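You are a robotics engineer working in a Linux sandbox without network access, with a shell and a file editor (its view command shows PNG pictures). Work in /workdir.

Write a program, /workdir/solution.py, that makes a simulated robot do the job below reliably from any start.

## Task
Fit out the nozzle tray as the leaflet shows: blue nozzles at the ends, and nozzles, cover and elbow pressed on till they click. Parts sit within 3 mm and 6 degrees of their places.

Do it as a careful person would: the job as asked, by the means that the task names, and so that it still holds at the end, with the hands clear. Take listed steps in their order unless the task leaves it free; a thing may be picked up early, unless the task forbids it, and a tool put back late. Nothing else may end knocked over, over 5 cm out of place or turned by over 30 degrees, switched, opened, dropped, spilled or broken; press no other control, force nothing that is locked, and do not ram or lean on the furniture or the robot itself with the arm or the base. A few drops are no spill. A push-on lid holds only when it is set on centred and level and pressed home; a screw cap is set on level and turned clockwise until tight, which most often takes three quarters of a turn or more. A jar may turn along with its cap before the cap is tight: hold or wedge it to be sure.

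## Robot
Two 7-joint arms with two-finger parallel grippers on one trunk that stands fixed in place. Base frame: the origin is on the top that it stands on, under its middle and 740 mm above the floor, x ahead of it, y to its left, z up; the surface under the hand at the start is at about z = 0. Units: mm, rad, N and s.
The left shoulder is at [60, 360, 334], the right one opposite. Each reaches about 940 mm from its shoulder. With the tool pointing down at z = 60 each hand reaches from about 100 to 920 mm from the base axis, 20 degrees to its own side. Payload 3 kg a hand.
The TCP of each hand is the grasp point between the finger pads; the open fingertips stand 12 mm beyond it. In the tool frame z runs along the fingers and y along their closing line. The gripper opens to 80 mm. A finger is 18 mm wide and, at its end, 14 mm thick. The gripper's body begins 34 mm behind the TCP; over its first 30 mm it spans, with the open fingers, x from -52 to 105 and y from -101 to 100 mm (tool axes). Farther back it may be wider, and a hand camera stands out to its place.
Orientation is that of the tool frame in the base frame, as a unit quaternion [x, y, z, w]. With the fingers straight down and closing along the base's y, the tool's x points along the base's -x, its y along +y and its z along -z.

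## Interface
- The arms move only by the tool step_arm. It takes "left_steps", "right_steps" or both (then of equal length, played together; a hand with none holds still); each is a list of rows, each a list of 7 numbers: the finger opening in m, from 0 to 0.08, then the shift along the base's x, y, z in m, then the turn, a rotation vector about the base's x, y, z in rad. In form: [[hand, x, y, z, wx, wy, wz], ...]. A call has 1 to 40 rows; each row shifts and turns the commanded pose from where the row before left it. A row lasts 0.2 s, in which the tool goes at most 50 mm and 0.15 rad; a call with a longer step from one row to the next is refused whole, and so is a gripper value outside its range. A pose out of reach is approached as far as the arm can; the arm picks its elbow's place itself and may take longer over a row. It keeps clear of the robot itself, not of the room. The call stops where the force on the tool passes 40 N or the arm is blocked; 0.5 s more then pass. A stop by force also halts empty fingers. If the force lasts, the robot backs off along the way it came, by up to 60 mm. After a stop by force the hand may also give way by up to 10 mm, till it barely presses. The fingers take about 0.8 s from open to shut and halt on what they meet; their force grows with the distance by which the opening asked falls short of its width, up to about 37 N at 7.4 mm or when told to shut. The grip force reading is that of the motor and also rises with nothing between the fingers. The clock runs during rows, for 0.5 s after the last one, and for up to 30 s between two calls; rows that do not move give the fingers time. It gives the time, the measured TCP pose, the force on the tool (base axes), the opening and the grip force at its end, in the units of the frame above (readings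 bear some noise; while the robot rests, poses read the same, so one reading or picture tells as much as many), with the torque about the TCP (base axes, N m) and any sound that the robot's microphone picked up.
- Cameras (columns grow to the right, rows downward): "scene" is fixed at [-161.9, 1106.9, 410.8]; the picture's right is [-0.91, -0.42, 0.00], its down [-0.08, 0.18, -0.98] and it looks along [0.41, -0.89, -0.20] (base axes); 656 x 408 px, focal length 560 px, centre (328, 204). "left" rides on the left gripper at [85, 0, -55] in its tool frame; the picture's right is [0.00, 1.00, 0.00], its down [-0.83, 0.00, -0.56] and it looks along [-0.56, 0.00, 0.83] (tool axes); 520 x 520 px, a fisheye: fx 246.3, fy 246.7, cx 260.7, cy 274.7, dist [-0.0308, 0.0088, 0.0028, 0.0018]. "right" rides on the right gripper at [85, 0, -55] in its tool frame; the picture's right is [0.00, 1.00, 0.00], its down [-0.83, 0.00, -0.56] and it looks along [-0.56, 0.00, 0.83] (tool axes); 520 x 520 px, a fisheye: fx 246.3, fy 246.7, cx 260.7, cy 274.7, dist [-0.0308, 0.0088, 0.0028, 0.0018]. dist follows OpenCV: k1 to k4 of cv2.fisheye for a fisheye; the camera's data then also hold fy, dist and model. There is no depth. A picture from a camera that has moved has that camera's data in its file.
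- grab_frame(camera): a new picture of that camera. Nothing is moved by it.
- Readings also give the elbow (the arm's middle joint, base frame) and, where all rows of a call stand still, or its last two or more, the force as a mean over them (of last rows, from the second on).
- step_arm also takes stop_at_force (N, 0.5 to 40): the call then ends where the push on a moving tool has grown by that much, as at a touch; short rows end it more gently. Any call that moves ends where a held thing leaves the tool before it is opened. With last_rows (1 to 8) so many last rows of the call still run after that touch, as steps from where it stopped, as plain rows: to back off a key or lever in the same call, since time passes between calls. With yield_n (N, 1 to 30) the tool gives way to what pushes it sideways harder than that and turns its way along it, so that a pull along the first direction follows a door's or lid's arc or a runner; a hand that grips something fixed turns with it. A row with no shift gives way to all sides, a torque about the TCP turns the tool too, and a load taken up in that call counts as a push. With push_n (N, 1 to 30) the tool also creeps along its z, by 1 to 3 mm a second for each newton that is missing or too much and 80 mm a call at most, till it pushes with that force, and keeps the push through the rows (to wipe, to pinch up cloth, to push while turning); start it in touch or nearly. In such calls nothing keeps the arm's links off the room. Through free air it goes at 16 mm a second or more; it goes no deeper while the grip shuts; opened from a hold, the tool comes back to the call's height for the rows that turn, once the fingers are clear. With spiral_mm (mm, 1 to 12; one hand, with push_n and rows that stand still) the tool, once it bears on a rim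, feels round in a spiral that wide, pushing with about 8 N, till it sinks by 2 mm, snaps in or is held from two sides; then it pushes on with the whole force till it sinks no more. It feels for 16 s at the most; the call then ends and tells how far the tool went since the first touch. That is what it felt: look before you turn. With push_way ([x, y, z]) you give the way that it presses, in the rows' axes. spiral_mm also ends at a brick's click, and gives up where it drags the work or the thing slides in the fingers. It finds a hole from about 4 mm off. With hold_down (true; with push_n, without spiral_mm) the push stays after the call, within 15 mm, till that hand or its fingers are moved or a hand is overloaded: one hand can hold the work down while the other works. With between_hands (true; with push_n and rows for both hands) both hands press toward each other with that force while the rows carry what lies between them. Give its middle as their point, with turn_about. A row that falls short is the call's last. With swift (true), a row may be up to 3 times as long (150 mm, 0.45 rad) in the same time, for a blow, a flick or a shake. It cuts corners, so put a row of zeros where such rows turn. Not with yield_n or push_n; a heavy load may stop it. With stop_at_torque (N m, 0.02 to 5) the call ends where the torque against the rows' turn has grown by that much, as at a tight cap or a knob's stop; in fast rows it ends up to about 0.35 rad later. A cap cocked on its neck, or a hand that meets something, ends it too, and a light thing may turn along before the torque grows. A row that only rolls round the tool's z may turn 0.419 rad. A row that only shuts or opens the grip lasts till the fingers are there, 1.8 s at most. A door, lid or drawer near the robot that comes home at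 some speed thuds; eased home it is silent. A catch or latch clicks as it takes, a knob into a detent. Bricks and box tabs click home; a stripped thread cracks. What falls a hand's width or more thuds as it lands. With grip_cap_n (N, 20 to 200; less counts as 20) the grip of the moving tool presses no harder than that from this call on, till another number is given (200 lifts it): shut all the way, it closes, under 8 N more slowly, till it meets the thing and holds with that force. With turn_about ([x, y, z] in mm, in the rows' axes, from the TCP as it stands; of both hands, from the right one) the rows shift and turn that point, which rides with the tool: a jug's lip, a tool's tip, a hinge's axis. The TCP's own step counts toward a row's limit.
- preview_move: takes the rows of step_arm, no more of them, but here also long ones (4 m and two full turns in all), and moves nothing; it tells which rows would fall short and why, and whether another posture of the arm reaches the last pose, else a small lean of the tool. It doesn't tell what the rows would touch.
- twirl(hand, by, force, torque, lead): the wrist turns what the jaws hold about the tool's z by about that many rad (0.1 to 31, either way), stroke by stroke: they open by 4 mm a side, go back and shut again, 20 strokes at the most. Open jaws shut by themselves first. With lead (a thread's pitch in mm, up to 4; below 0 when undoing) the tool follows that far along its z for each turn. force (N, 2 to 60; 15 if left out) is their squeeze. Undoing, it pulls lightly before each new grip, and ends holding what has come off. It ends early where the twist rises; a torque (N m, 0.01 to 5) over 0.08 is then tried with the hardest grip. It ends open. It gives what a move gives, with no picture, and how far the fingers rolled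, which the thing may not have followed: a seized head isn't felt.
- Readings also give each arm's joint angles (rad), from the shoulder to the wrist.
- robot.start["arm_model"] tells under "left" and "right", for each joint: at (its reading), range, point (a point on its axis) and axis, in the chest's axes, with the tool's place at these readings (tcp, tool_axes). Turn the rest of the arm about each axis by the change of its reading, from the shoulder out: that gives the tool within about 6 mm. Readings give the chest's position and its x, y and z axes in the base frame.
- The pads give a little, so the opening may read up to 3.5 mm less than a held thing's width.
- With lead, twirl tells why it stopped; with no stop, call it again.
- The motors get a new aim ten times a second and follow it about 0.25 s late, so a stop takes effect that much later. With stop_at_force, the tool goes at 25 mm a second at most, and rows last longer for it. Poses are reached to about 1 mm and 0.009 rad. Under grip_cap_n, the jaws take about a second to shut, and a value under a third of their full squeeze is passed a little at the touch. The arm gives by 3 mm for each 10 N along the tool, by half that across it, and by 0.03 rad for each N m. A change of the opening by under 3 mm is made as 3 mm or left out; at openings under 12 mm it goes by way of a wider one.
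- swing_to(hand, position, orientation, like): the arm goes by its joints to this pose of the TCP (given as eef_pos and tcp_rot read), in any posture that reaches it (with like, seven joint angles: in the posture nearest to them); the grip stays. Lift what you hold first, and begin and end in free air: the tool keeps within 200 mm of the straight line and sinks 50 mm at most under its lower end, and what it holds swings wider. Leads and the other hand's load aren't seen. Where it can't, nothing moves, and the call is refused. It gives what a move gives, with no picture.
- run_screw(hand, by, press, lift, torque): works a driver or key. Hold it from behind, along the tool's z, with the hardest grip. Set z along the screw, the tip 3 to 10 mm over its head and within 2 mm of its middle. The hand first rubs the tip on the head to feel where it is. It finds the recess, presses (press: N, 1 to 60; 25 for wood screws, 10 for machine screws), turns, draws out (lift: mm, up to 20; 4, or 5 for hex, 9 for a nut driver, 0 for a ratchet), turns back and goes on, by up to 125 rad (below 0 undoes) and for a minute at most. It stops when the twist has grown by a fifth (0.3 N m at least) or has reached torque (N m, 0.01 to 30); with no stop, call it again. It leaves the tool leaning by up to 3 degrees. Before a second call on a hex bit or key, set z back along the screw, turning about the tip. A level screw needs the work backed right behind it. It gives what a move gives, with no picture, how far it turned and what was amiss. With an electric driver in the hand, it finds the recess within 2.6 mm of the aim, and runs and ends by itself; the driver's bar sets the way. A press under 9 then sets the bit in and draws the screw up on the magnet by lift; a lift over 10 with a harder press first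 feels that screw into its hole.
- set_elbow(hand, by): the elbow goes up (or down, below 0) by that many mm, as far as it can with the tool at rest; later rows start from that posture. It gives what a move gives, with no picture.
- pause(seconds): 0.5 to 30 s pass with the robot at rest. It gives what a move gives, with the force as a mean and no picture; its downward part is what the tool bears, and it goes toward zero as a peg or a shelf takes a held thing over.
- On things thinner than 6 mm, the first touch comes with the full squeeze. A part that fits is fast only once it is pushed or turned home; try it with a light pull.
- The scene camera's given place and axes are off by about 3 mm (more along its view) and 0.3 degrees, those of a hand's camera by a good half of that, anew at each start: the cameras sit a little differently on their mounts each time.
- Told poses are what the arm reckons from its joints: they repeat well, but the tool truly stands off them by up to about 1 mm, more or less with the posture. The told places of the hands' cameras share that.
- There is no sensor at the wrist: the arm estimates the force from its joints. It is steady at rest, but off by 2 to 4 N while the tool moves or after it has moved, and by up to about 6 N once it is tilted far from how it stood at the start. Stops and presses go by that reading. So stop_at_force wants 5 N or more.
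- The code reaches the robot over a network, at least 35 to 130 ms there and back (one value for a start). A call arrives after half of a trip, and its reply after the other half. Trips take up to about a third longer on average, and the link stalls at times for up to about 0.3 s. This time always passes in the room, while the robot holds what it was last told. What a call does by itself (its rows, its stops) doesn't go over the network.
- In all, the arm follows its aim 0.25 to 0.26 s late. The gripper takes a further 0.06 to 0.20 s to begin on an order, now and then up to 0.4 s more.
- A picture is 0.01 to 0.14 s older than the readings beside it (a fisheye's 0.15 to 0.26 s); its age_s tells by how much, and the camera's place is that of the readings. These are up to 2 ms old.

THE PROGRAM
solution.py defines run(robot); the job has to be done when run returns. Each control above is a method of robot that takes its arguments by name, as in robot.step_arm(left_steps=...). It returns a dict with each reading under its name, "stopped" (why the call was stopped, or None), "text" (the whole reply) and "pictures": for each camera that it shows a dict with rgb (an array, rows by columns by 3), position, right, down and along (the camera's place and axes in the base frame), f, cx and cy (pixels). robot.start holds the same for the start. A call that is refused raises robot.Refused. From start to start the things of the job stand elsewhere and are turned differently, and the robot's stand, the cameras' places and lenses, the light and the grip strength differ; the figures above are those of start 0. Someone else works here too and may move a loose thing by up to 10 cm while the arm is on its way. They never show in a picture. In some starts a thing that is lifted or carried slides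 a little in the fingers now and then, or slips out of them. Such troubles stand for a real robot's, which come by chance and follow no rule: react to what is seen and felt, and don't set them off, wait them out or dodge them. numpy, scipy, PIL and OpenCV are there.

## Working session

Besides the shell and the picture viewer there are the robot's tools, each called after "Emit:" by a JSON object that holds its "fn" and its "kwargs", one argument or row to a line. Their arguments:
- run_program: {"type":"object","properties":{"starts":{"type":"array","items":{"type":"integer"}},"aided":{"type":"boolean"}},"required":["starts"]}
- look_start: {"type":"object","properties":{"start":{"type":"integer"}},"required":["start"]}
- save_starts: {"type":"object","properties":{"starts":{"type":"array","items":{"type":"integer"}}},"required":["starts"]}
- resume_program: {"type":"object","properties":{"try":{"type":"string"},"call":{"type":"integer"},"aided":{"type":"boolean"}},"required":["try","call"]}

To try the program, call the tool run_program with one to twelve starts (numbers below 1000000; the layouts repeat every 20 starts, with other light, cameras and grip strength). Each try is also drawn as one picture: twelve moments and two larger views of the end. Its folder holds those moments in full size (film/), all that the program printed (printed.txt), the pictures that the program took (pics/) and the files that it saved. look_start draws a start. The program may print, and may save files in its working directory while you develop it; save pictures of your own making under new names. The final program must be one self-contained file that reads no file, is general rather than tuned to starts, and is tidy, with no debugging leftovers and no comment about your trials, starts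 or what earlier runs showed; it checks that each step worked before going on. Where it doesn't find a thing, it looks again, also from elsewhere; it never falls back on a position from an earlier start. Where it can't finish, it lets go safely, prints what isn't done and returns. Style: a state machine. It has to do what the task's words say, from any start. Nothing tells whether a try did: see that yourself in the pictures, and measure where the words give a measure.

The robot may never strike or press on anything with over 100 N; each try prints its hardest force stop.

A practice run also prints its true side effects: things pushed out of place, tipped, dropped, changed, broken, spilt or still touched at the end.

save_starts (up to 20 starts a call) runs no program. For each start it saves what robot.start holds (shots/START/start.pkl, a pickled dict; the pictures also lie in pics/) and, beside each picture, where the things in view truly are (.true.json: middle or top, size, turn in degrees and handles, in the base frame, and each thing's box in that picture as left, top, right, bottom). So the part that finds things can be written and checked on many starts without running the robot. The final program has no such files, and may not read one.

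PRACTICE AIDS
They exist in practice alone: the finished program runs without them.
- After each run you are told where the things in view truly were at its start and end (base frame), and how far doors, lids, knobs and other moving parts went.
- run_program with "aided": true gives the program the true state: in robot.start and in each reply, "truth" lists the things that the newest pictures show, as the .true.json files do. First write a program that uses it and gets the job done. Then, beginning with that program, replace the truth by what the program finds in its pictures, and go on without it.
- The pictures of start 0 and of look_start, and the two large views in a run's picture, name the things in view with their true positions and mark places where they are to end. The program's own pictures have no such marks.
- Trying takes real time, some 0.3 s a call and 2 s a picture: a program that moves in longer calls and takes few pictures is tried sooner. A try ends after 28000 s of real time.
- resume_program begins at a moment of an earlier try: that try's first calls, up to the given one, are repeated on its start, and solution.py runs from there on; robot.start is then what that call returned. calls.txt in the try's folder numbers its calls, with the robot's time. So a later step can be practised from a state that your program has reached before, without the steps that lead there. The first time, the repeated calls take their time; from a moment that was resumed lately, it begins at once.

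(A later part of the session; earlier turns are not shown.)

```bash
cd /workdir; grep -n search_edges src/*.py; wc -l src/*.py; cat src/45_find.py
```

```text
src/40_fit.py:98:def search_edges(shape, T, sights, spans, steps, frame=None):
src/45_find.py:137:                starts = search_edges(kind.shape, fit.T, sights, (20, 0, 0, 0, 0, 0), (1,) * 6, fit.T)
src/45_find.py:188:    T = search_edges(KIT, best[1], sights, (9, 9, 0, 0, 0, 2), (1.5, 1.5, 1, 1, 1, 0.4))
src/60_job.py:123:                starts = search_edges(kind.shape, fits[0].T, sights, (2, 0, 7, 0, 18, 0), (1, 1, 1, 1, 3, 1), pads)
src/60_job.py:126:                starts = [U for T in starts for U in search_edges(kind.shape, T, sights, (0,) * 5 + (15,), steps, T)]
src/60_job.py:138:        starts = search_edges(base.kind.shape, self.scene.place(base.kind), sights[:1], (4, 4, 0, 0, 0, 0), (1,) * 6)
src/60_job.py:155:        starts = search_edges(shape, raised(home, 3), sights, (6, 3, 6, 0, 1.8, 0), (1.5, 1.5, 1.5, 1, 0.6, 1), rim)
src/60_job.py:281:        starts = search_edges(part.kind.shape, part.T, sights, spans, (1,) * 6, level(part.T))
src/60_job.py:330:        starts = search_edges(kind.shape, T, sights, (6, 2, 5, 0, 15, 0), (1.5, 1, 1.25, 1, 5, 1), meeting)
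src/60_job.py:485:        starts = search_edges(step.kind.shape, seat, sights, (2, 2, 0, 0, 0, 0), (1,) * 6)
  242 src/10_geometry.py
   44 src/20_models.py
  106 src/25_kit.py
   51 src/30_camera.py
  143 src/40_fit.py
  209 src/45_find.py
  128 src/47_scene.py
  242 src/50_arm.py
  178 src/55_plan.py
  545 src/60_job.py
 1888 total

# ---------------------------------------------------------------- finding things by colour and silhouette

# Mean and spread of each material in log(r / b), log(r b / g g) and log brightness, after white balance.
MATERIALS = {
    "wood": ((0.50, -0.12, -0.28), (0.11, 0.04, 0.30)),
    "rack": ((0.66, -0.10, -0.45), (0.13, 0.05, 0.35)),
    "shade": ((0.80, -0.18, -1.30), (0.25, 0.10, 0.40)),
    "table": ((-0.11, -0.07, -0.27), (0.05, 0.03, 0.20)),
    "liner": ((-0.17, 0.0, -0.38), (0.05, 0.03, 0.22)),
    "cover": ((-0.03, -0.04, -0.02), (0.045, 0.03, 0.14)),
    "white": ((0.06, -0.03, 0.10), (0.09, 0.035, 0.30)),
    "dark": ((-0.03, 0.0, -1.6), (0.20, 0.12, 0.45)),
    "blue": ((-1.0, -0.04, -0.5), (0.25, 0.12, 0.45)),
    "red": ((1.15, 0.34, -0.5), (0.25, 0.10, 0.40)),
    "brass": ((0.95, -0.55, -0.7), (0.25, 0.18, 0.45)),
}
PLAN_HEIGHT = 20.0


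def material_shares(rgb):
    r, g, b = np.moveaxis(np.log(np.maximum(rgb, 0) + 0.02), -1, 0)
    feature = np.stack([r - b, r + b - 2 * g, (r + g + b) / 3], -1)
    odds = {name: (1 + (((feature - np.float32(mean)) / np.float32(spread)) ** 2).sum(-1) / 6) ** -4.5
            / np.float32(np.prod(spread)) for name, (mean, spread) in MATERIALS.items()}
    total = sum(odds.values())
    return {name: value / total for name, value in odds.items()}


def disc(size):
    return cv2.getStructuringElement(cv2.MORPH_ELLIPSE, (int(size) | 1,) * 2)


class Plan:
    """A view thrown on a level plane, a pixel a millimetre, with the share of each material in each pixel."""

    def __init__(self, view):
        self.view = view
        half = int(min(1.6 * (view.eye[2] - PLAN_HEIGHT), 440))
        self.corner = view.eye[:2] - half
        x, y = np.meshgrid(*[np.arange(2 * half, dtype=np.float32)] * 2)
        self.points = np.stack([x + self.corner[0], y + self.corner[1], np.full_like(x, PLAN_HEIGHT)], -1)
        self.valid = in_sight(view.tool, self.points)
        self.rgb = cv2.GaussianBlur(view.sample(view.project(self.points)), (0, 0), 0.6)
        self.shares = material_shares(self.rgb)

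    def pixels(self, P):
        eye = self.view.eye
        scale = (eye[2] - PLAN_HEIGHT) / np.maximum(eye[2] - P[..., 2:], 5)
        return eye[:2] + (P[..., :2] - eye[:2]) * scale - self.corner

    def point(self, pixel, z):
        eye = self.view.eye
        return np.r_[eye[:2] + (pixel + self.corner - eye[:2]) * (eye[2] - z) / (eye[2] - PLAN_HEIGHT), z]

    def silhouette(self, shape, T, origin=(0, 0), size=None, scale=1.0):
        mask = np.zeros(self.valid.shape if size is None else (size, size), np.uint8)
        for corners in shape.corners:
            hull = cv2.convexHull(((self.pixels(apply(T, corners)) - origin) * scale * 16).astype(np.int32))
            cv2.fillConvexPoly(mask, hull, 255, cv2.LINE_AA, 4)
        return mask > 180

    def likeness(self, kind):
        """How much each pixel looks like the kind; for small things, beyond what its wider surroundings do."""
        like = sum(weight * self.shares[name] for name, weight in kind.paint.items())
        if not kind.plate:
            wide = cv2.morphologyEx(cv2.blur(like, (3, 3)), cv2.MORPH_OPEN, np.ones((2 * kind.width + 3,) * 2))
            like = np.maximum(like - wide, 0) / np.maximum(1 - wide, 0.25)
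        return like * self.valid

    def match(self, kind, like, pixel, search, poses):
        """Slide the silhouettes of the poses about the pixel; gives (overlap, pose) for each, the best first."""
        scale, radius = (0.4, 210) if kind.plate else (1.0, 45)
        size, wide = int(2 * radius * scale), int(2 * (radius + search) * scale)
        warp = np.c_[np.eye(2), radius + search - pixel] * scale
        window = cv2.warpAffine(cv2.blur(like, (int(1 / scale) | 1,) * 2), warp, (wide, wide))
        scored = []
        for T in poses:
            inside = self.silhouette(kind.shape, T, pixel - radius, size, scale).astype(np.float32)
            band = cv2.dilate(inside, disc(11)) - cv2.dilate(inside, disc(3))
            overlap = (cv2.matchTemplate(window, inside, cv2.TM_CCORR)
                       / (cv2.matchTemplate(window, band, cv2.TM_CCORR) + inside.sum() + 1))
            _, best, _, at = cv2.minMaxLoc(overlap)
            moved = self.point(self.pixels(T[:3, 3]) + np.array(at) / scale - search, T[2, 3])
            scored.append((best, pose(moved, T[:3, :3])))
        return sorted(scored, key=lambda item: -item[0])


class Thing:
    """A thing of some kind at a pose, with the view in which it was last found."""

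    def __init__(self, kind, T, view=None, score=1.0):
        self.kind, self.T, self.view, self.score = kind, T, view, score

    @property
    def middle(self):
        return apply(self.T, self.kind.points.mean(0))

    @property
    def merit(self):
        return self.score - np.linalg.norm(self.view.eye - self.middle) / 1000

    def shows_from(self, tool):
        return in_sight(tool, apply(self.T, self.kind.points)).mean() > 0.9

    @property
    def upright(self):
        return angle(self.T[:3, 2], EZ) < (50 if self.kind.plate else 35)

    @property
    def upside_down(self):
        return angle(self.T[:3, 2], EZ) > 115


def blobs(like, kind):
    """The largest patches that look like the kind: their middle pixel, how far to search from it, and their mask."""
    solid = cv2.morphologyEx((cv2.blur(like, (3, 3)) > 0.35).astype(np.uint8), cv2.MORPH_OPEN, disc(0.35 * kind.width))
    _, labels, boxes, centres = cv2.connectedComponentsWithStats(solid)
    for label in 1 + np.argsort(-boxes[1:, 4])[:4 if kind.plate else 14]:
        search = int(np.clip(boxes[label, 2:4].max() / 2, 10, 120 if kind.plate else 25))
        if boxes[label, 4] > kind.least_area:
            yield centres[label], search, labels == label


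def find_things(plan, kind, poses_at, taken, blockers, fallen):
    """The things of a kind that a plan shows outside the taken pixels.

    poses_at(pixel, rests) places rests under a pixel; if something has fallen, things may also lean.
    """
    like, found, sights = plan.likeness(kind) * ~taken, [], [(plan.view, blockers)]

    def best_fit(pixel, search, rests, sigma, most, doubt):
        things = [Thing(kind, pose(), plan.view, 0.0)]
        for overlap, T in distinct(plan.match(kind, like, pixel, search, poses_at(pixel, rests)), most):
            fit = fit_edges(kind.shape, T, sights, sigma)
            if kind.plate:
                starts = search_edges(kind.shape, fit.T, sights, (20, 0, 0, 0, 0, 0), (1,) * 6, fit.T)
                fit = fit_best(kind.shape, starts, sights, sigma)
            things.append(Thing(kind, fit.T, plan.view, (overlap + fit.support) / 2 - doubt))
        return max(things, key=lambda thing: thing.score)

    for pixel, search, blob in blobs(like, kind):
        while (like * blob).sum() > kind.least_area:
            sigma, most = ((4, 4, 6, 3, 3, 3), 1) if kind.plate else ((2, 2, 1, 2, 2, 8), 3)
            best = best_fit(pixel, search, kind.rests, sigma, most, 0)
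            if fallen and 0.4 < best.score < 0.78:
                sigma = (4, 4, 8, 6, 6, 3) if kind.plate else (2, 2, 1.5, 6, 6, 8)
                leaning = best_fit(pixel, search, kind.leanings(best.T), sigma, 5, 0.06)
                best = max(best, leaning, key=lambda thing: thing.score)
            if best.score < (0.6 if kind.plate else 0.48):
                break
            found.append(best)
            like = like * ~cv2.dilate(plan.silhouette(kind.shape, best.T).astype(np.uint8), disc(5)).astype(bool)
    return sorted(found, key=lambda thing: -thing.score)


def distinct(matches, most):
    """The best matches that are good enough and differ in how they are turned, and the best with each end up."""
    kept = []
    for overlap, T in matches:
        if overlap > max(0.3, matches[0][0] - 0.15):
            first_such = all(round(T[2, 2]) != round(other[2, 2]) for _, other in kept)
            new = all(np.linalg.norm(rotation_between(T, other)) > 0.3 for _, other in kept)
            if first_such or new and len(kept) < most:
                kept.append((overlap, T))
    return kept


def find_kit(views):
    """The kit's frame: first from the wooden board with the dark tray on it, then from the edges of both."""
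    cell, half = 4.0, 120
    x, y = np.meshgrid(cell * np.arange(-half, 175 + half), cell * np.arange(-125 - half, 125 + half))
    P = np.stack([x, y, np.full_like(x, BOARD_TOP)], -1)
    total, seen = np.zeros(x.shape), np.zeros(x.shape)
    for view in views:
        shares = material_shares(view.sample(view.project(P)))
        total += in_sight(view.tool, P) * (shares["wood"] + shares["rack"] - 0.15)
        seen += in_sight(view.tool, P)
    wood, best = np.float32(total / np.maximum(seen, 1)), (-np.inf, None)
    window = P[:2 * half, :2 * half] - P[half, half] * (1, 1, 0)
    for yaw in range(-130, -49, 2):
        Q = apply(turn(EZ, -yaw), window)
        outside = BOARD.distance(Q)
        pattern = 2.0 * ((outside <= 0) & (TRAY.distance(Q) > 0)) - (outside < 30)
        _, score, _, (i, j) = cv2.minMaxLoc(cv2.matchTemplate(wood, np.float32(pattern), cv2.TM_CCORR))
        best = max(best, (score, pose(P[j + half, i + half] * (1, 1, 0)) @ turn(EZ, yaw)), key=lambda item: item[0])
    sights = [(view, own_hand(view)) for view in views]
    T = search_edges(KIT, best[1], sights, (9, 9, 0, 0, 0, 2), (1.5, 1.5, 1, 1, 1, 0.4))
    fit = fit_edges(KIT, T, sights, (4, 4, 0, 0, 0, 2))
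    return fit.T if fit.support > 0.35 else None


def find_leaflet(views, kit):
    """The leaflet's foot: the line behind the board along which the table gives way to bright paper."""
    x, y = np.meshgrid(np.arange(-520, 521, 4.0), np.arange(BOARD.hi[1] + 4, BOARD.hi[1] + 160))
    P = apply(kit, np.stack([x, y, np.ones_like(x)], -1))
    total, seen = np.zeros(x.shape), np.zeros(x.shape)
    for view in views:
        near, far = (view.sample(view.project(P + k * kit[:3, 1]))[..., 0] for k in (-4, 4))
        total += in_sight(view.tool, P) * np.clip(np.log(np.abs(far) + 0.02) - np.log(np.abs(near) + 0.02), 0, 0.6)
        seen += in_sight(view.tool, P)
    step, best = np.float32(total / np.maximum(seen, 1)), (0.12, None)
    for yaw in np.arange(-12, 12.1, 0.5):
        along = np.arange(-LEAFLET_WIDTH // 8, LEAFLET_WIDTH // 8 + 1)
        rise = np.round(4 * along * np.tan(np.radians(yaw))).astype(int)
        score = np.mean([np.roll(step, (-j, -i), (0, 1)) for i, j in zip(along, rise)], axis=0)
        at = np.unravel_index(score.argmax(), score.shape)
        best = max(best, (score[at], kit @ shift(x[at], y[at]) @ turn(EZ, yaw)), key=lambda item: item[0])
    return None if best[1] is None else best[1] @ turn(EX, -LEAFLET_LEAN)
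```

```bash
cd /workdir; cat src/10_geometry.py src/20_models.py src/25_kit.py src/30_camera.py
```

```text
from collections import namedtuple
from contextlib import suppress
from functools import lru_cache, partial
from itertools import product

import cv2
import numpy as np
from scipy.spatial.transform import Rotation

# ---------------------------------------------------------------- frames (mm, rad; poses are 4 x 4 matrices)

EX, EY, EZ = np.eye(3)


def unit(v):
    v = np.asarray(v, float)
    return v / (np.linalg.norm(v, axis=-1, keepdims=True) + 1e-12)


def pose(p=(0, 0, 0), R=None):
    T = np.eye(4)
    T[:3, 3] = p
    if R is not None:
        T[:3, :3] = R
    return T


def shift(x=0.0, y=0.0, z=0.0):
    return pose((x, y, z))


def turn(axis, degrees):
    return pose(R=Rotation.from_rotvec(np.radians(degrees) * unit(axis)).as_matrix())


def twist(x):
    """The pose for a shift x[:3] and a rotation vector x[3:]."""
    return pose(x[:3], cv2.Rodrigues(np.array(x[3:], float))[0])


def inverse(T):
    return pose(-T[:3, :3].T @ T[:3, 3], T[:3, :3].T)


def apply(T, P):
    return np.asarray(P, float) @ T[:3, :3].T + T[:3, 3]


def rotation_between(A, B):
    """The rotation vector, in the outer axes, that takes pose A to pose B."""
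    return Rotation.from_matrix(B[:3, :3] @ A[:3, :3].T).as_rotvec()


def angle(a, b):
    return np.degrees(np.arccos(np.clip(unit(a) @ unit(b), -1, 1)))


def heading(v):
    return np.degrees(np.arctan2(v[1], v[0]))


def blend(A, B, s):
    R = Rotation.from_rotvec(s * rotation_between(A, B)).as_matrix() @ A[:3, :3]
    return pose(A[:3, 3] + s * (B[:3, 3] - A[:3, 3]), R)


def raised(T, by):
    return shift(z=by) @ T


def at_height(T, z):
    return raised(T, z - T[2, 3])


def level(T):
    return pose(T[:3, 3]) @ turn(EZ, heading(T[:3, 0]))


def wrap(degrees):
    return (degrees + 180) % 360 - 180


def across(axis):
    """Two unit vectors square to the axis and to each other."""
    u = unit(np.cross(axis, EX if abs(axis[0]) < 0.8 else EY))
    return u, np.cross(axis, u)


# ---------------------------------------------------------------- solids

class Line:
    """A straight edge."""

    def __init__(self, a, b):
        self.a, self.b = np.array(a, float), np.array(b, float)

    def edges(self, eye, step):
        n = max(2, int(np.linalg.norm(self.b - self.a) / step))
        s = (np.arange(n)[:, None] + 0.5) / n
        return self.a + s * (self.b - self.a), np.tile(unit(self.b - self.a), (n, 1))


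class Ring:
    """A round edge, such as the rim of a hole."""

    def __init__(self, centre, radius, axis=EZ):
        self.centre, self.radius, self.axis = np.array(centre, float), radius, unit(axis)

    def edges(self, eye, step):
        n = max(16, int(2 * np.pi * self.radius / step))
        a = np.arange(n)[:, None] * 2 * np.pi / n
        u, v = across(self.axis)
        return self.centre + self.radius * (np.cos(a) * u + np.sin(a) * v), np.cos(a) * v - np.sin(a) * u


class Rod:
    """A cylinder, or a cone's frustum, between two points; its rims may be rounded."""

    def __init__(self, a, b, ra, rb=None, fillet=0.0):
        self.a, self.b, self.fillet = np.array(a, float), np.array(b, float), fillet
        self.ra, self.rb = ra, ra if rb is None else rb
        self.length, self.axis = np.linalg.norm(self.b - self.a), unit(self.b - self.a)

    def distance(self, P):
        d = P - self.a
        h = d @ self.axis
        r = np.sqrt(np.maximum((d * d).sum(-1) - h * h, 0))
        dr = r - (self.ra + (self.rb - self.ra) * np.clip(h / self.length, 0, 1)) + self.fillet
        dh = np.maximum(-h, h - self.length) + self.fillet
        return np.hypot(np.maximum(dr, 0), np.maximum(dh, 0)) + np.minimum(np.maximum(dr, dh), 0) - self.fillet

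    def rim(self, centre, radius, outward, eye, step):
        """A rounded rim shows as its contour where it turns away from the eye, and by its shading elsewhere."""
        P, tangent = Ring(centre, radius, self.axis).edges(eye, step)
        radial = unit(P - centre)
        side, end = (radial * (eye - P)).sum(1, keepdims=True), (eye - P) @ outward[:, None]
        normal = unit(np.where(side * end < 0, abs(end) * radial + abs(side) * outward, radial + outward))
        return P + self.fillet * (normal - radial - outward), tangent

    def edges(self, eye, step):
        found = [self.rim(self.a, self.ra, -self.axis, eye, step), self.rim(self.b, self.rb, self.axis, eye, step)]
        d = eye - self.a
        h = d @ self.axis
        out = d - h * self.axis
        c = (self.ra + (self.rb - self.ra) * h / self.length) / (np.linalg.norm(out) + 1e-9)
        if abs(c) < 0.95:
            for side in (1, -1):
                n = c * unit(out) + side * np.sqrt(1 - c * c) * np.cross(self.axis, unit(out))
                inset = self.fillet * self.axis
                found.append(Line(self.a + self.ra * n + inset, self.b + self.rb * n - inset).edges(eye, step))
        return np.vstack([p for p, _ in found]), np.vstack([t for _, t in found])

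    def corners(self):
        return gather_edges([Ring(self.a, self.ra, self.axis), Ring(self.b, self.rb, self.axis)], None, 100)[0]

    def surface(self, step):
        levels = np.linspace(0, 1, int(np.ceil(self.length / step)) + 1)
        rings = [Ring(self.a + s * (self.b - self.a), self.ra + s * (self.rb - self.ra), self.axis) for s in levels]
        return np.vstack([gather_edges(rings, None, step)[0], self.a, self.b])


class Nut(Rod):
    """A level six-sided prism with a flat on top; its radius is that of the flats."""

    def spokes(self, first):
        return np.array([turn(self.axis, first + 60 * i)[:3, 2] for i in range(6)])

    def distance(self, P):
        h = (P - self.a) @ self.axis
        return np.maximum(((P - self.a) @ self.spokes(0).T).max(-1) - self.ra, np.maximum(-h, h - self.length))

    def edges(self, eye, step):
        rim = self.spokes(30) * self.ra / np.cos(np.pi / 6)
        lines = [Line(end + rim[i - 1], end + rim[i]) for end in (self.a, self.b) for i in range(6)]
        return gather_edges(lines + [Line(self.a + r, self.b + r) for r in rim], eye, step)


class Box:
    """A block, square to the axes, between two corners."""

    def __init__(self, a, b):
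        self.lo, self.hi = np.minimum(a, b).astype(float), np.maximum(a, b).astype(float)

    def distance(self, P):
        q = np.maximum(self.lo - P, P - self.hi)
        return np.linalg.norm(np.maximum(q, 0), axis=-1) + np.minimum(q.max(-1), 0)

    def edges(self, eye, step):
        """The contour of a flat block: on each side its lower edge if that side faces the eye, else its upper one."""
        lines = rectangle(*(self.hi - self.lo)[:2], self.hi[2], (self.lo + self.hi)[:2] / 2)
        for line in lines:
            if np.cross(line.b - line.a, EZ) @ (eye - line.a) > 0:
                line.a[2] = line.b[2] = self.lo[2]
        return gather_edges(lines, eye, step)

    def corners(self):
        return self.surface(1e6)

    def surface(self, step):
        ticks = [np.linspace(lo, hi, int(np.ceil((hi - lo) / step)) + 1) for lo, hi in zip(self.lo, self.hi)]
        P = np.stack(np.meshgrid(*ticks), -1).reshape(-1, 3)
        return P[self.distance(P) > -1e-6]


def gather_edges(items, eye, step):
    parts = [item.edges(eye, step) for item in items]
    return np.vstack([p for p, _ in parts]), np.vstack([t for _, t in parts])


def rectangle(length, width, z, middle=(0, 0)):
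    corners = [(middle[0] + sx * length / 2, middle[1] + sy * width / 2, z)
               for sx, sy in ((1, 1), (-1, 1), (-1, -1), (1, -1))]
    return [Line(corners[i - 1], corners[i]) for i in range(4)]


class Shape:
    """A thing's solids and the further edges (marks) by which it is seen, in its own frame."""

    def __init__(self, solids, marks=(), step=1.5):
        self.solids, self.step = solids, step
        self.drawn = [s for s in solids if isinstance(s, Rod)] + list(marks)
        self.corners = [s.corners() for s in solids]

    def distance(self, P):
        return np.min([s.distance(P) for s in self.solids], axis=0)

    def surface(self, step):
        return np.vstack([s.surface(step) for s in self.solids])

    def hides(self, P, eye, margin):
        """Which points cannot be seen from the eye because of this shape."""
        if not self.solids:
            return np.zeros(len(P), bool)
        way = np.r_[0.6, 1.2, np.arange(2.0, 20), np.arange(20.0, 90, 2)]
        rays = P[:, None] + way[:, None] * unit(eye - P)[:, None]
        return self.distance(rays).min(1) < margin

    def outline(self, eye):
        """Points and tangents of the edges that show from the eye."""
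        P, tangent = gather_edges(self.drawn, eye, self.step)
        seen = ~self.hides(P, eye, -0.12)
        return P[seen], tangent[seen]

# ---------------------------------------------------------------- the gripper, in its tool frame

TIP = 12.0


def fingers(gap):
    solids = []
    for side in (1, -1):
        for half_width, inner, outer, z0, z1 in ((9, 0, 14.5, -5.5, TIP), (9.5, 8, 18, -10, -5.5),
                                                 (10, 11, 21.5, -15, -10), (10.5, 13, 26.5, -34, -15)):
            solids.append(Box((-half_width, side * (gap / 2 + inner), z0), (half_width, side * (gap / 2 + outer), z1)))
    return solids


HAND_BODY = [Box((-21, -101, -50), (21, 101, -34)), Box((-27, -102, -65), (27, 102, -50)),
             Box((-32, -102, -102), (32, 102, -65)), Box((-52, -23, -82), (-20, 23, -39)),
             Rod((0, 0, -100), (0, 0, -215), 47), Box((-36, 0, -150), (36, 90, -108))]
HAND_ENDS = [(0, 102, -65), (0, -102, -65), (107, 0, -60)]
HAND_CAMERA = [Box((70, -18, -82), (107, 18, -42)), Box((30, -8, -95), (80, 8, -60))]


def hand_shape(gap):
    return Shape(fingers(gap) + HAND_BODY + HAND_CAMERA)


@lru_cache(None)
def hand_points(gap):
    return np.vstack([Shape(fingers(gap)).surface(3.5), Shape(HAND_BODY + HAND_CAMERA).surface(14)])


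def pointing_down(p, yaw):
    """The tool upright at p; at yaw 0 its camera is on the robot's side."""
    return pose(p) @ turn(EZ, yaw) @ turn(EY, 180)


def pad_marks(gap):
    """The edges of the two black finger pads, as the hand's own camera sees them."""
    marks = []
    for side in (1, -1):
        for a, b in (((8.75, 9.35, -2.5), (8.75, 9.16, 9)), ((5, 8.3, -5.5), (-6, 8.3, -5.5)),
                     ((8.75, 3.5, 12.44), (8.75, 7.5, 12.44)), ((-8.75, 3, -5.5), (-8.75, 7, -5.5))):
            marks.append(Line(*[(x, side * (gap / 2 + y), z) for x, y, z in (a, b)]))
    return Shape([], marks, step=0.7)

# ---------------------------------------------------------------- the kit
# The kit's frame lies on the table under the tray's middle; x runs along the tray to the robot's right.

HOLES = (-124, -80, -36, 36, 80, 124)
BOARD_TOP, TRAY_FLOOR, LINER_TOP, RIM, COVER_TOP, BOSS_TOP = 12, 30, 34, 58, 62, 77

TRAY = Shape([Box((-150, -31, BOARD_TOP), (150, 31, TRAY_FLOOR))]
             + [Box((-150, s * 28, TRAY_FLOOR), (150, s * 31, RIM)) for s in (1, -1)]
             + [Box((s * 147, -31, TRAY_FLOOR), (s * 150, 31, RIM)) for s in (1, -1)],
             rectangle(300, 62, RIM) + rectangle(294, 56, RIM), step=4)
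TRAY_HOLES = [Ring((x, 0, TRAY_FLOOR), 4.1) for x in HOLES]
BOARD = Box((-380, -75, -5), (380, 245, BOARD_TOP))
LABEL = Box((-61, -71, BOARD_TOP - 1), (61, -57, BOARD_TOP))
RACK, STAND = Box((-335, 77, 0), (-65, 103, 25)), Box((215, 70, 0), (245, 100, 25))
RAILS = [Box((x - 4, 155, 0), (x + 4, 225, 20)) for x in (-290, -90)]
CLAMPS = ([Box((x - 15, s * 31, 0), (x + 15, s * 44, 32)) for x in (-125, 0, 125) for s in (1, -1)]
          + [Box((s * 150, -20, 0), (s * 163, 20, 32)) for s in (1, -1)])
SOCKETS = [(-310 + 44 * i, 90) for i in range(6)] + [(230, 85)] + [(x, 0) for x in HOLES]
FIXTURES = Shape(TRAY.solids + [RACK, STAND] + RAILS + CLAMPS)
KIT = Shape(FIXTURES.solids + [BOARD],
            rectangle(300, 62, RIM) + [Ring((x, y, 25), 4.5) for x, y in SOCKETS[:6]]
            + rectangle(760, 320, BOARD_TOP, (0, 85)), step=6)

LEAFLET_WIDTH, LEAFLET_HEIGHT, LEAFLET_LEAN = 420, 297, 27
LEAFLET = Shape([Box((-LEAFLET_WIDTH / 2, 0, 0), (LEAFLET_WIDTH / 2, 120, LEAFLET_HEIGHT))])

# Each part has its origin on its axis, in the face by which it bears on its seat or, for the plates, in the top face.
NOZZLE = Shape([Rod((0, 0, 0), (0, 0, 18), 8, fillet=0.6), Rod((0, 0, -12), (0, 0, 4), 4, fillet=1.7)],
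               [Ring((0, 0, 18), 2.75)], step=1)
CONE = Shape([Rod((0, 0, 0), (0, 0, 16), 14), Rod((0, 0, 16), (0, 0, 22), 14, 0.5)], [Ring((0, 0, 0), 7.3)])
ELBOW = Shape([Rod((0, 0, 0), (0, 0, 21.8), 8.9), Rod((0, 0, 21.8), (0, 0, 24), 8.9, 7.2),
               Rod((0, 0, -12), (0, 0, 4), 5.85, fillet=1.8), Rod((0, 0, 15.5), (21, 0, 15.5), 5.5),
               Nut((20.2, 0, 15.5), (28.8, 0, 15.5), 6.4)], step=1)
LINER_PLATE, COVER_PLATE = Box((-146, -27, -4), (146, 27, 0)), Box((-150, -31, -4), (150, 31, 0))
LINER = Shape([LINER_PLATE, Rod((0, 0, 0), (0, 0, 16), 6.8)], [LINER_PLATE] + [Ring((x, 0, 0), 5) for x in HOLES], 3)
COVER = Shape([COVER_PLATE, Box((-146, -27.5, -10), (146, 27.5, -4)), Rod((0, 0, 0), (0, 0, 15), 12)],
              [COVER_PLATE, Ring((0, 0, 15), 6.3)], 3)


class Kind:
    """A sort of thing.

    paint: the materials it looks like.
    width: how wide it is across its axis or, for a plate, across its length.
    rests: the ways it can rest on level ground, each a pose with the turns about the vertical worth trying.
    turns: the turns about its own axis that leave it the same.
    top, sides: where on its axis it is gripped from its top and from its side, each with its width there.
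    """

    def __init__(self, name, shape, paint, width, rests, turns, top=None, sides=()):
        self.name, self.shape, self.paint, self.width, self.rests = name, shape, paint, width, rests
        self.turns, self.top, self.sides = turns, top, sides
        self.plate = width > 50
        self.least_area = 5000 if self.plate else 0.3 * width ** 2
        self.points = shape.surface(5 if self.plate else 2.5)

    def grounded(self, T, z=0.0):
        """Pose T with its middle over the origin and its lowest point at height z."""
        P = apply(T, self.points)
        return shift(*-P.mean(0)[:2], z - P[:, 2].min()) @ T

    def leanings(self, near):
        """Like rests, the ways it may lean or stand on its head after a fall; a plate lies much like pose near."""
        if self.plate:
            yaws = heading(near[:3, 0]) + np.array([-3, 0, 3])
            return [(self.grounded(turn(EY, pitch) @ turn(EX, roll), z), yaws)
                    for pitch, roll, z in product((-9, -4.5, 0, 4.5, 9), (-36, -18, 0, 18, 36), (-10, 0, 12, 26, 44))]
        rolls = range(0, 360, 45) if len(self.turns) == 1 else [0]
        return [(self.grounded(turn(EY, tilt) @ turn(EZ, roll)), ROUND)
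                for tilt, roll in product((0, 30, 50, 70, 90, 110, 133, 156, 180), rolls)]

    def top_grips(self, lean=0):
        """The tool's poses, in the thing's frame, in which it is held for fitting."""
        return [pointing_down((0, 0, self.top[0]), yaw + 90 * self.plate) @ turn(EY, lean) for yaw in (0, 180)]


def lying(height, middle, roll=0):
    return shift(z=height) @ turn(EY, 90) @ turn(EZ, 90 + roll) @ shift(*np.negative(middle))


ROUND, HALF_ROUND = range(0, 360, 15), range(0, 180, 3)
WHITE_NOZZLE, BLUE_NOZZLE = (
    Kind(name, NOZZLE, paint, 16, [(lying(8, (0, 0, 6)), ROUND), (shift(), [0])], ROUND, (20, 16), [(-12, 8), (-3, 16)])
    for name, paint in (("white nozzle", {"white": 1, "cover": 0.7}), ("blue nozzle", {"blue": 1})))
SPLASH_CONE = Kind("cone", CONE, {"red": 1}, 28, [(shift(), [0]), (lying(14, (0, 0, 9)), ROUND)], ROUND,
                   (20.5, 28), [(0, 28), (4, 28), (8, 28), (12, 28)])
FEED_ELBOW = Kind("elbow", ELBOW, {"brass": 1}, 18,
                  [(lying(9, (5, 0, 11), 5), ROUND), (lying(9, (5, 0, 11), 175), ROUND), (shift(), ROUND)], [0],
                  (22, 18), [(-11.5, 12), (-2, 18)])
TRAY_LINER = Kind("liner", LINER, {"liner": 1}, 54, [(shift(z=12), HALF_ROUND), (shift(z=4), HALF_ROUND)], [0, 180],
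                  (16, 13.6))
TRAY_COVER = Kind("cover", COVER, {"cover": 1, "white": 0.5}, 62, [(shift(z=10), HALF_ROUND)], [0, 180], (16, 24))
EMPTY_TRAY = Kind("tray", Shape(TRAY.solids, TRAY.drawn + TRAY_HOLES, 4), {}, 62, [], [0, 180])
PARTS = (TRAY_LINER, TRAY_COVER, SPLASH_CONE, FEED_ELBOW, BLUE_NOZZLE, WHITE_NOZZLE)
LEVELS = {EMPTY_TRAY: 0, TRAY_LINER: LINER_TOP, TRAY_COVER: COVER_TOP}

# The leaflet's steps: the part, what it goes on, its seat there, how deep it goes in, how near its seat it has
# surely passed the last rim, and whether it clicks.
Step = namedtuple("Step", "kind base seat depth caught clicks")
STEPS = ([Step(TRAY_LINER, EMPTY_TRAY, shift(z=LINER_TOP), RIM - TRAY_FLOOR, 4, False)]
         + [Step(WHITE_NOZZLE, TRAY_LINER, shift(x), 12, 6.3, True) for x in HOLES[1:-1]]
         + [Step(BLUE_NOZZLE, TRAY_LINER, shift(x), 12, 6.3, True) for x in (HOLES[0], HOLES[-1])]
         + [Step(SPLASH_CONE, TRAY_LINER, shift(), 16, 2.5, False),
            Step(TRAY_COVER, EMPTY_TRAY, shift(z=COVER_TOP), 6, 3.5, True),
            Step(FEED_ELBOW, TRAY_COVER, shift(z=BOSS_TOP - COVER_TOP), 12, 5, True)])

# ---------------------------------------------------------------- pictures

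MOUNT = pose((85, 0, -55), np.array([(0, 1, 0), (-0.82625, 0, -0.5633), (-0.5633, 0, 0.82625)]).T)
LENS_FIELD = 1.04


def in_sight(tool, P):
    """Which points lie within the field of the tool's camera and well in front of its own fingers."""
    eye = MOUNT[:3, 3]
    ray = unit(apply(inverse(tool), P) - eye)
    return (ray @ MOUNT[:3, 2] > np.cos(LENS_FIELD - 0.04)) & (ray[..., 0] * (TIP - eye[2]) > ray[..., 2] * (12 - eye[0]))


class View:
    """One picture of a hand's camera, with the camera's pose corrected by its calibrated mount."""

    def __init__(self, picture, gap):
        axes = np.array([picture[k] for k in ("right", "down", "along")], float).T
        u, _, vt = np.linalg.svd(axes)
        self.tool = pose(picture["position"], u @ vt) @ inverse(MOUNT)
        self.gap = gap
        self.set_mount(MOUNT)
        self.centre = np.array([picture["cx"], picture["cy"]]) - 0.5
        self.focal = np.array([picture["f"], picture["fy"]])
        self.dist = np.array(picture["dist"], float)
        self.rgb = cv2.GaussianBlur(np.asarray(picture["rgb"], np.float32), (0, 0), 0.6)
        h, w = self.rgb.shape[:2]
        own_body = self.rgb[int(0.89 * h):int(0.95 * h), int(0.35 * w):int(0.65 * w)]
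        white = np.median(own_body.reshape(-1, 3), axis=0)
        self.rgb *= white.mean() / white
        self.rgb /= np.percentile(self.rgb[int(0.1 * h):int(0.8 * h), int(0.2 * w):int(0.8 * w)].mean(-1), 90)

    def set_mount(self, mount):
        self.T = self.tool @ mount
        self.eye = self.T[:3, 3]

    def off_axis(self, P):
        return np.arccos(np.clip(unit(P - self.eye) @ self.T[:3, 2], -1, 1))

    def project(self, P):
        c = (P - self.eye) @ self.T[:3, :3]
        r = np.hypot(c[..., 0], c[..., 1]) + 1e-9
        a = np.arctan2(r, c[..., 2])
        k, a2 = self.dist, a * a
        bent = a * (1 + a2 * (k[0] + a2 * (k[1] + a2 * (k[2] + a2 * k[3]))))
        return self.centre + self.focal * c[..., :2] * (bent / r)[..., None]

    def sample(self, uv):
        uv = uv.astype(np.float32)
        return cv2.remap(self.rgb, uv[..., 0], uv[..., 1], cv2.INTER_CUBIC, borderMode=cv2.BORDER_REPLICATE)
```

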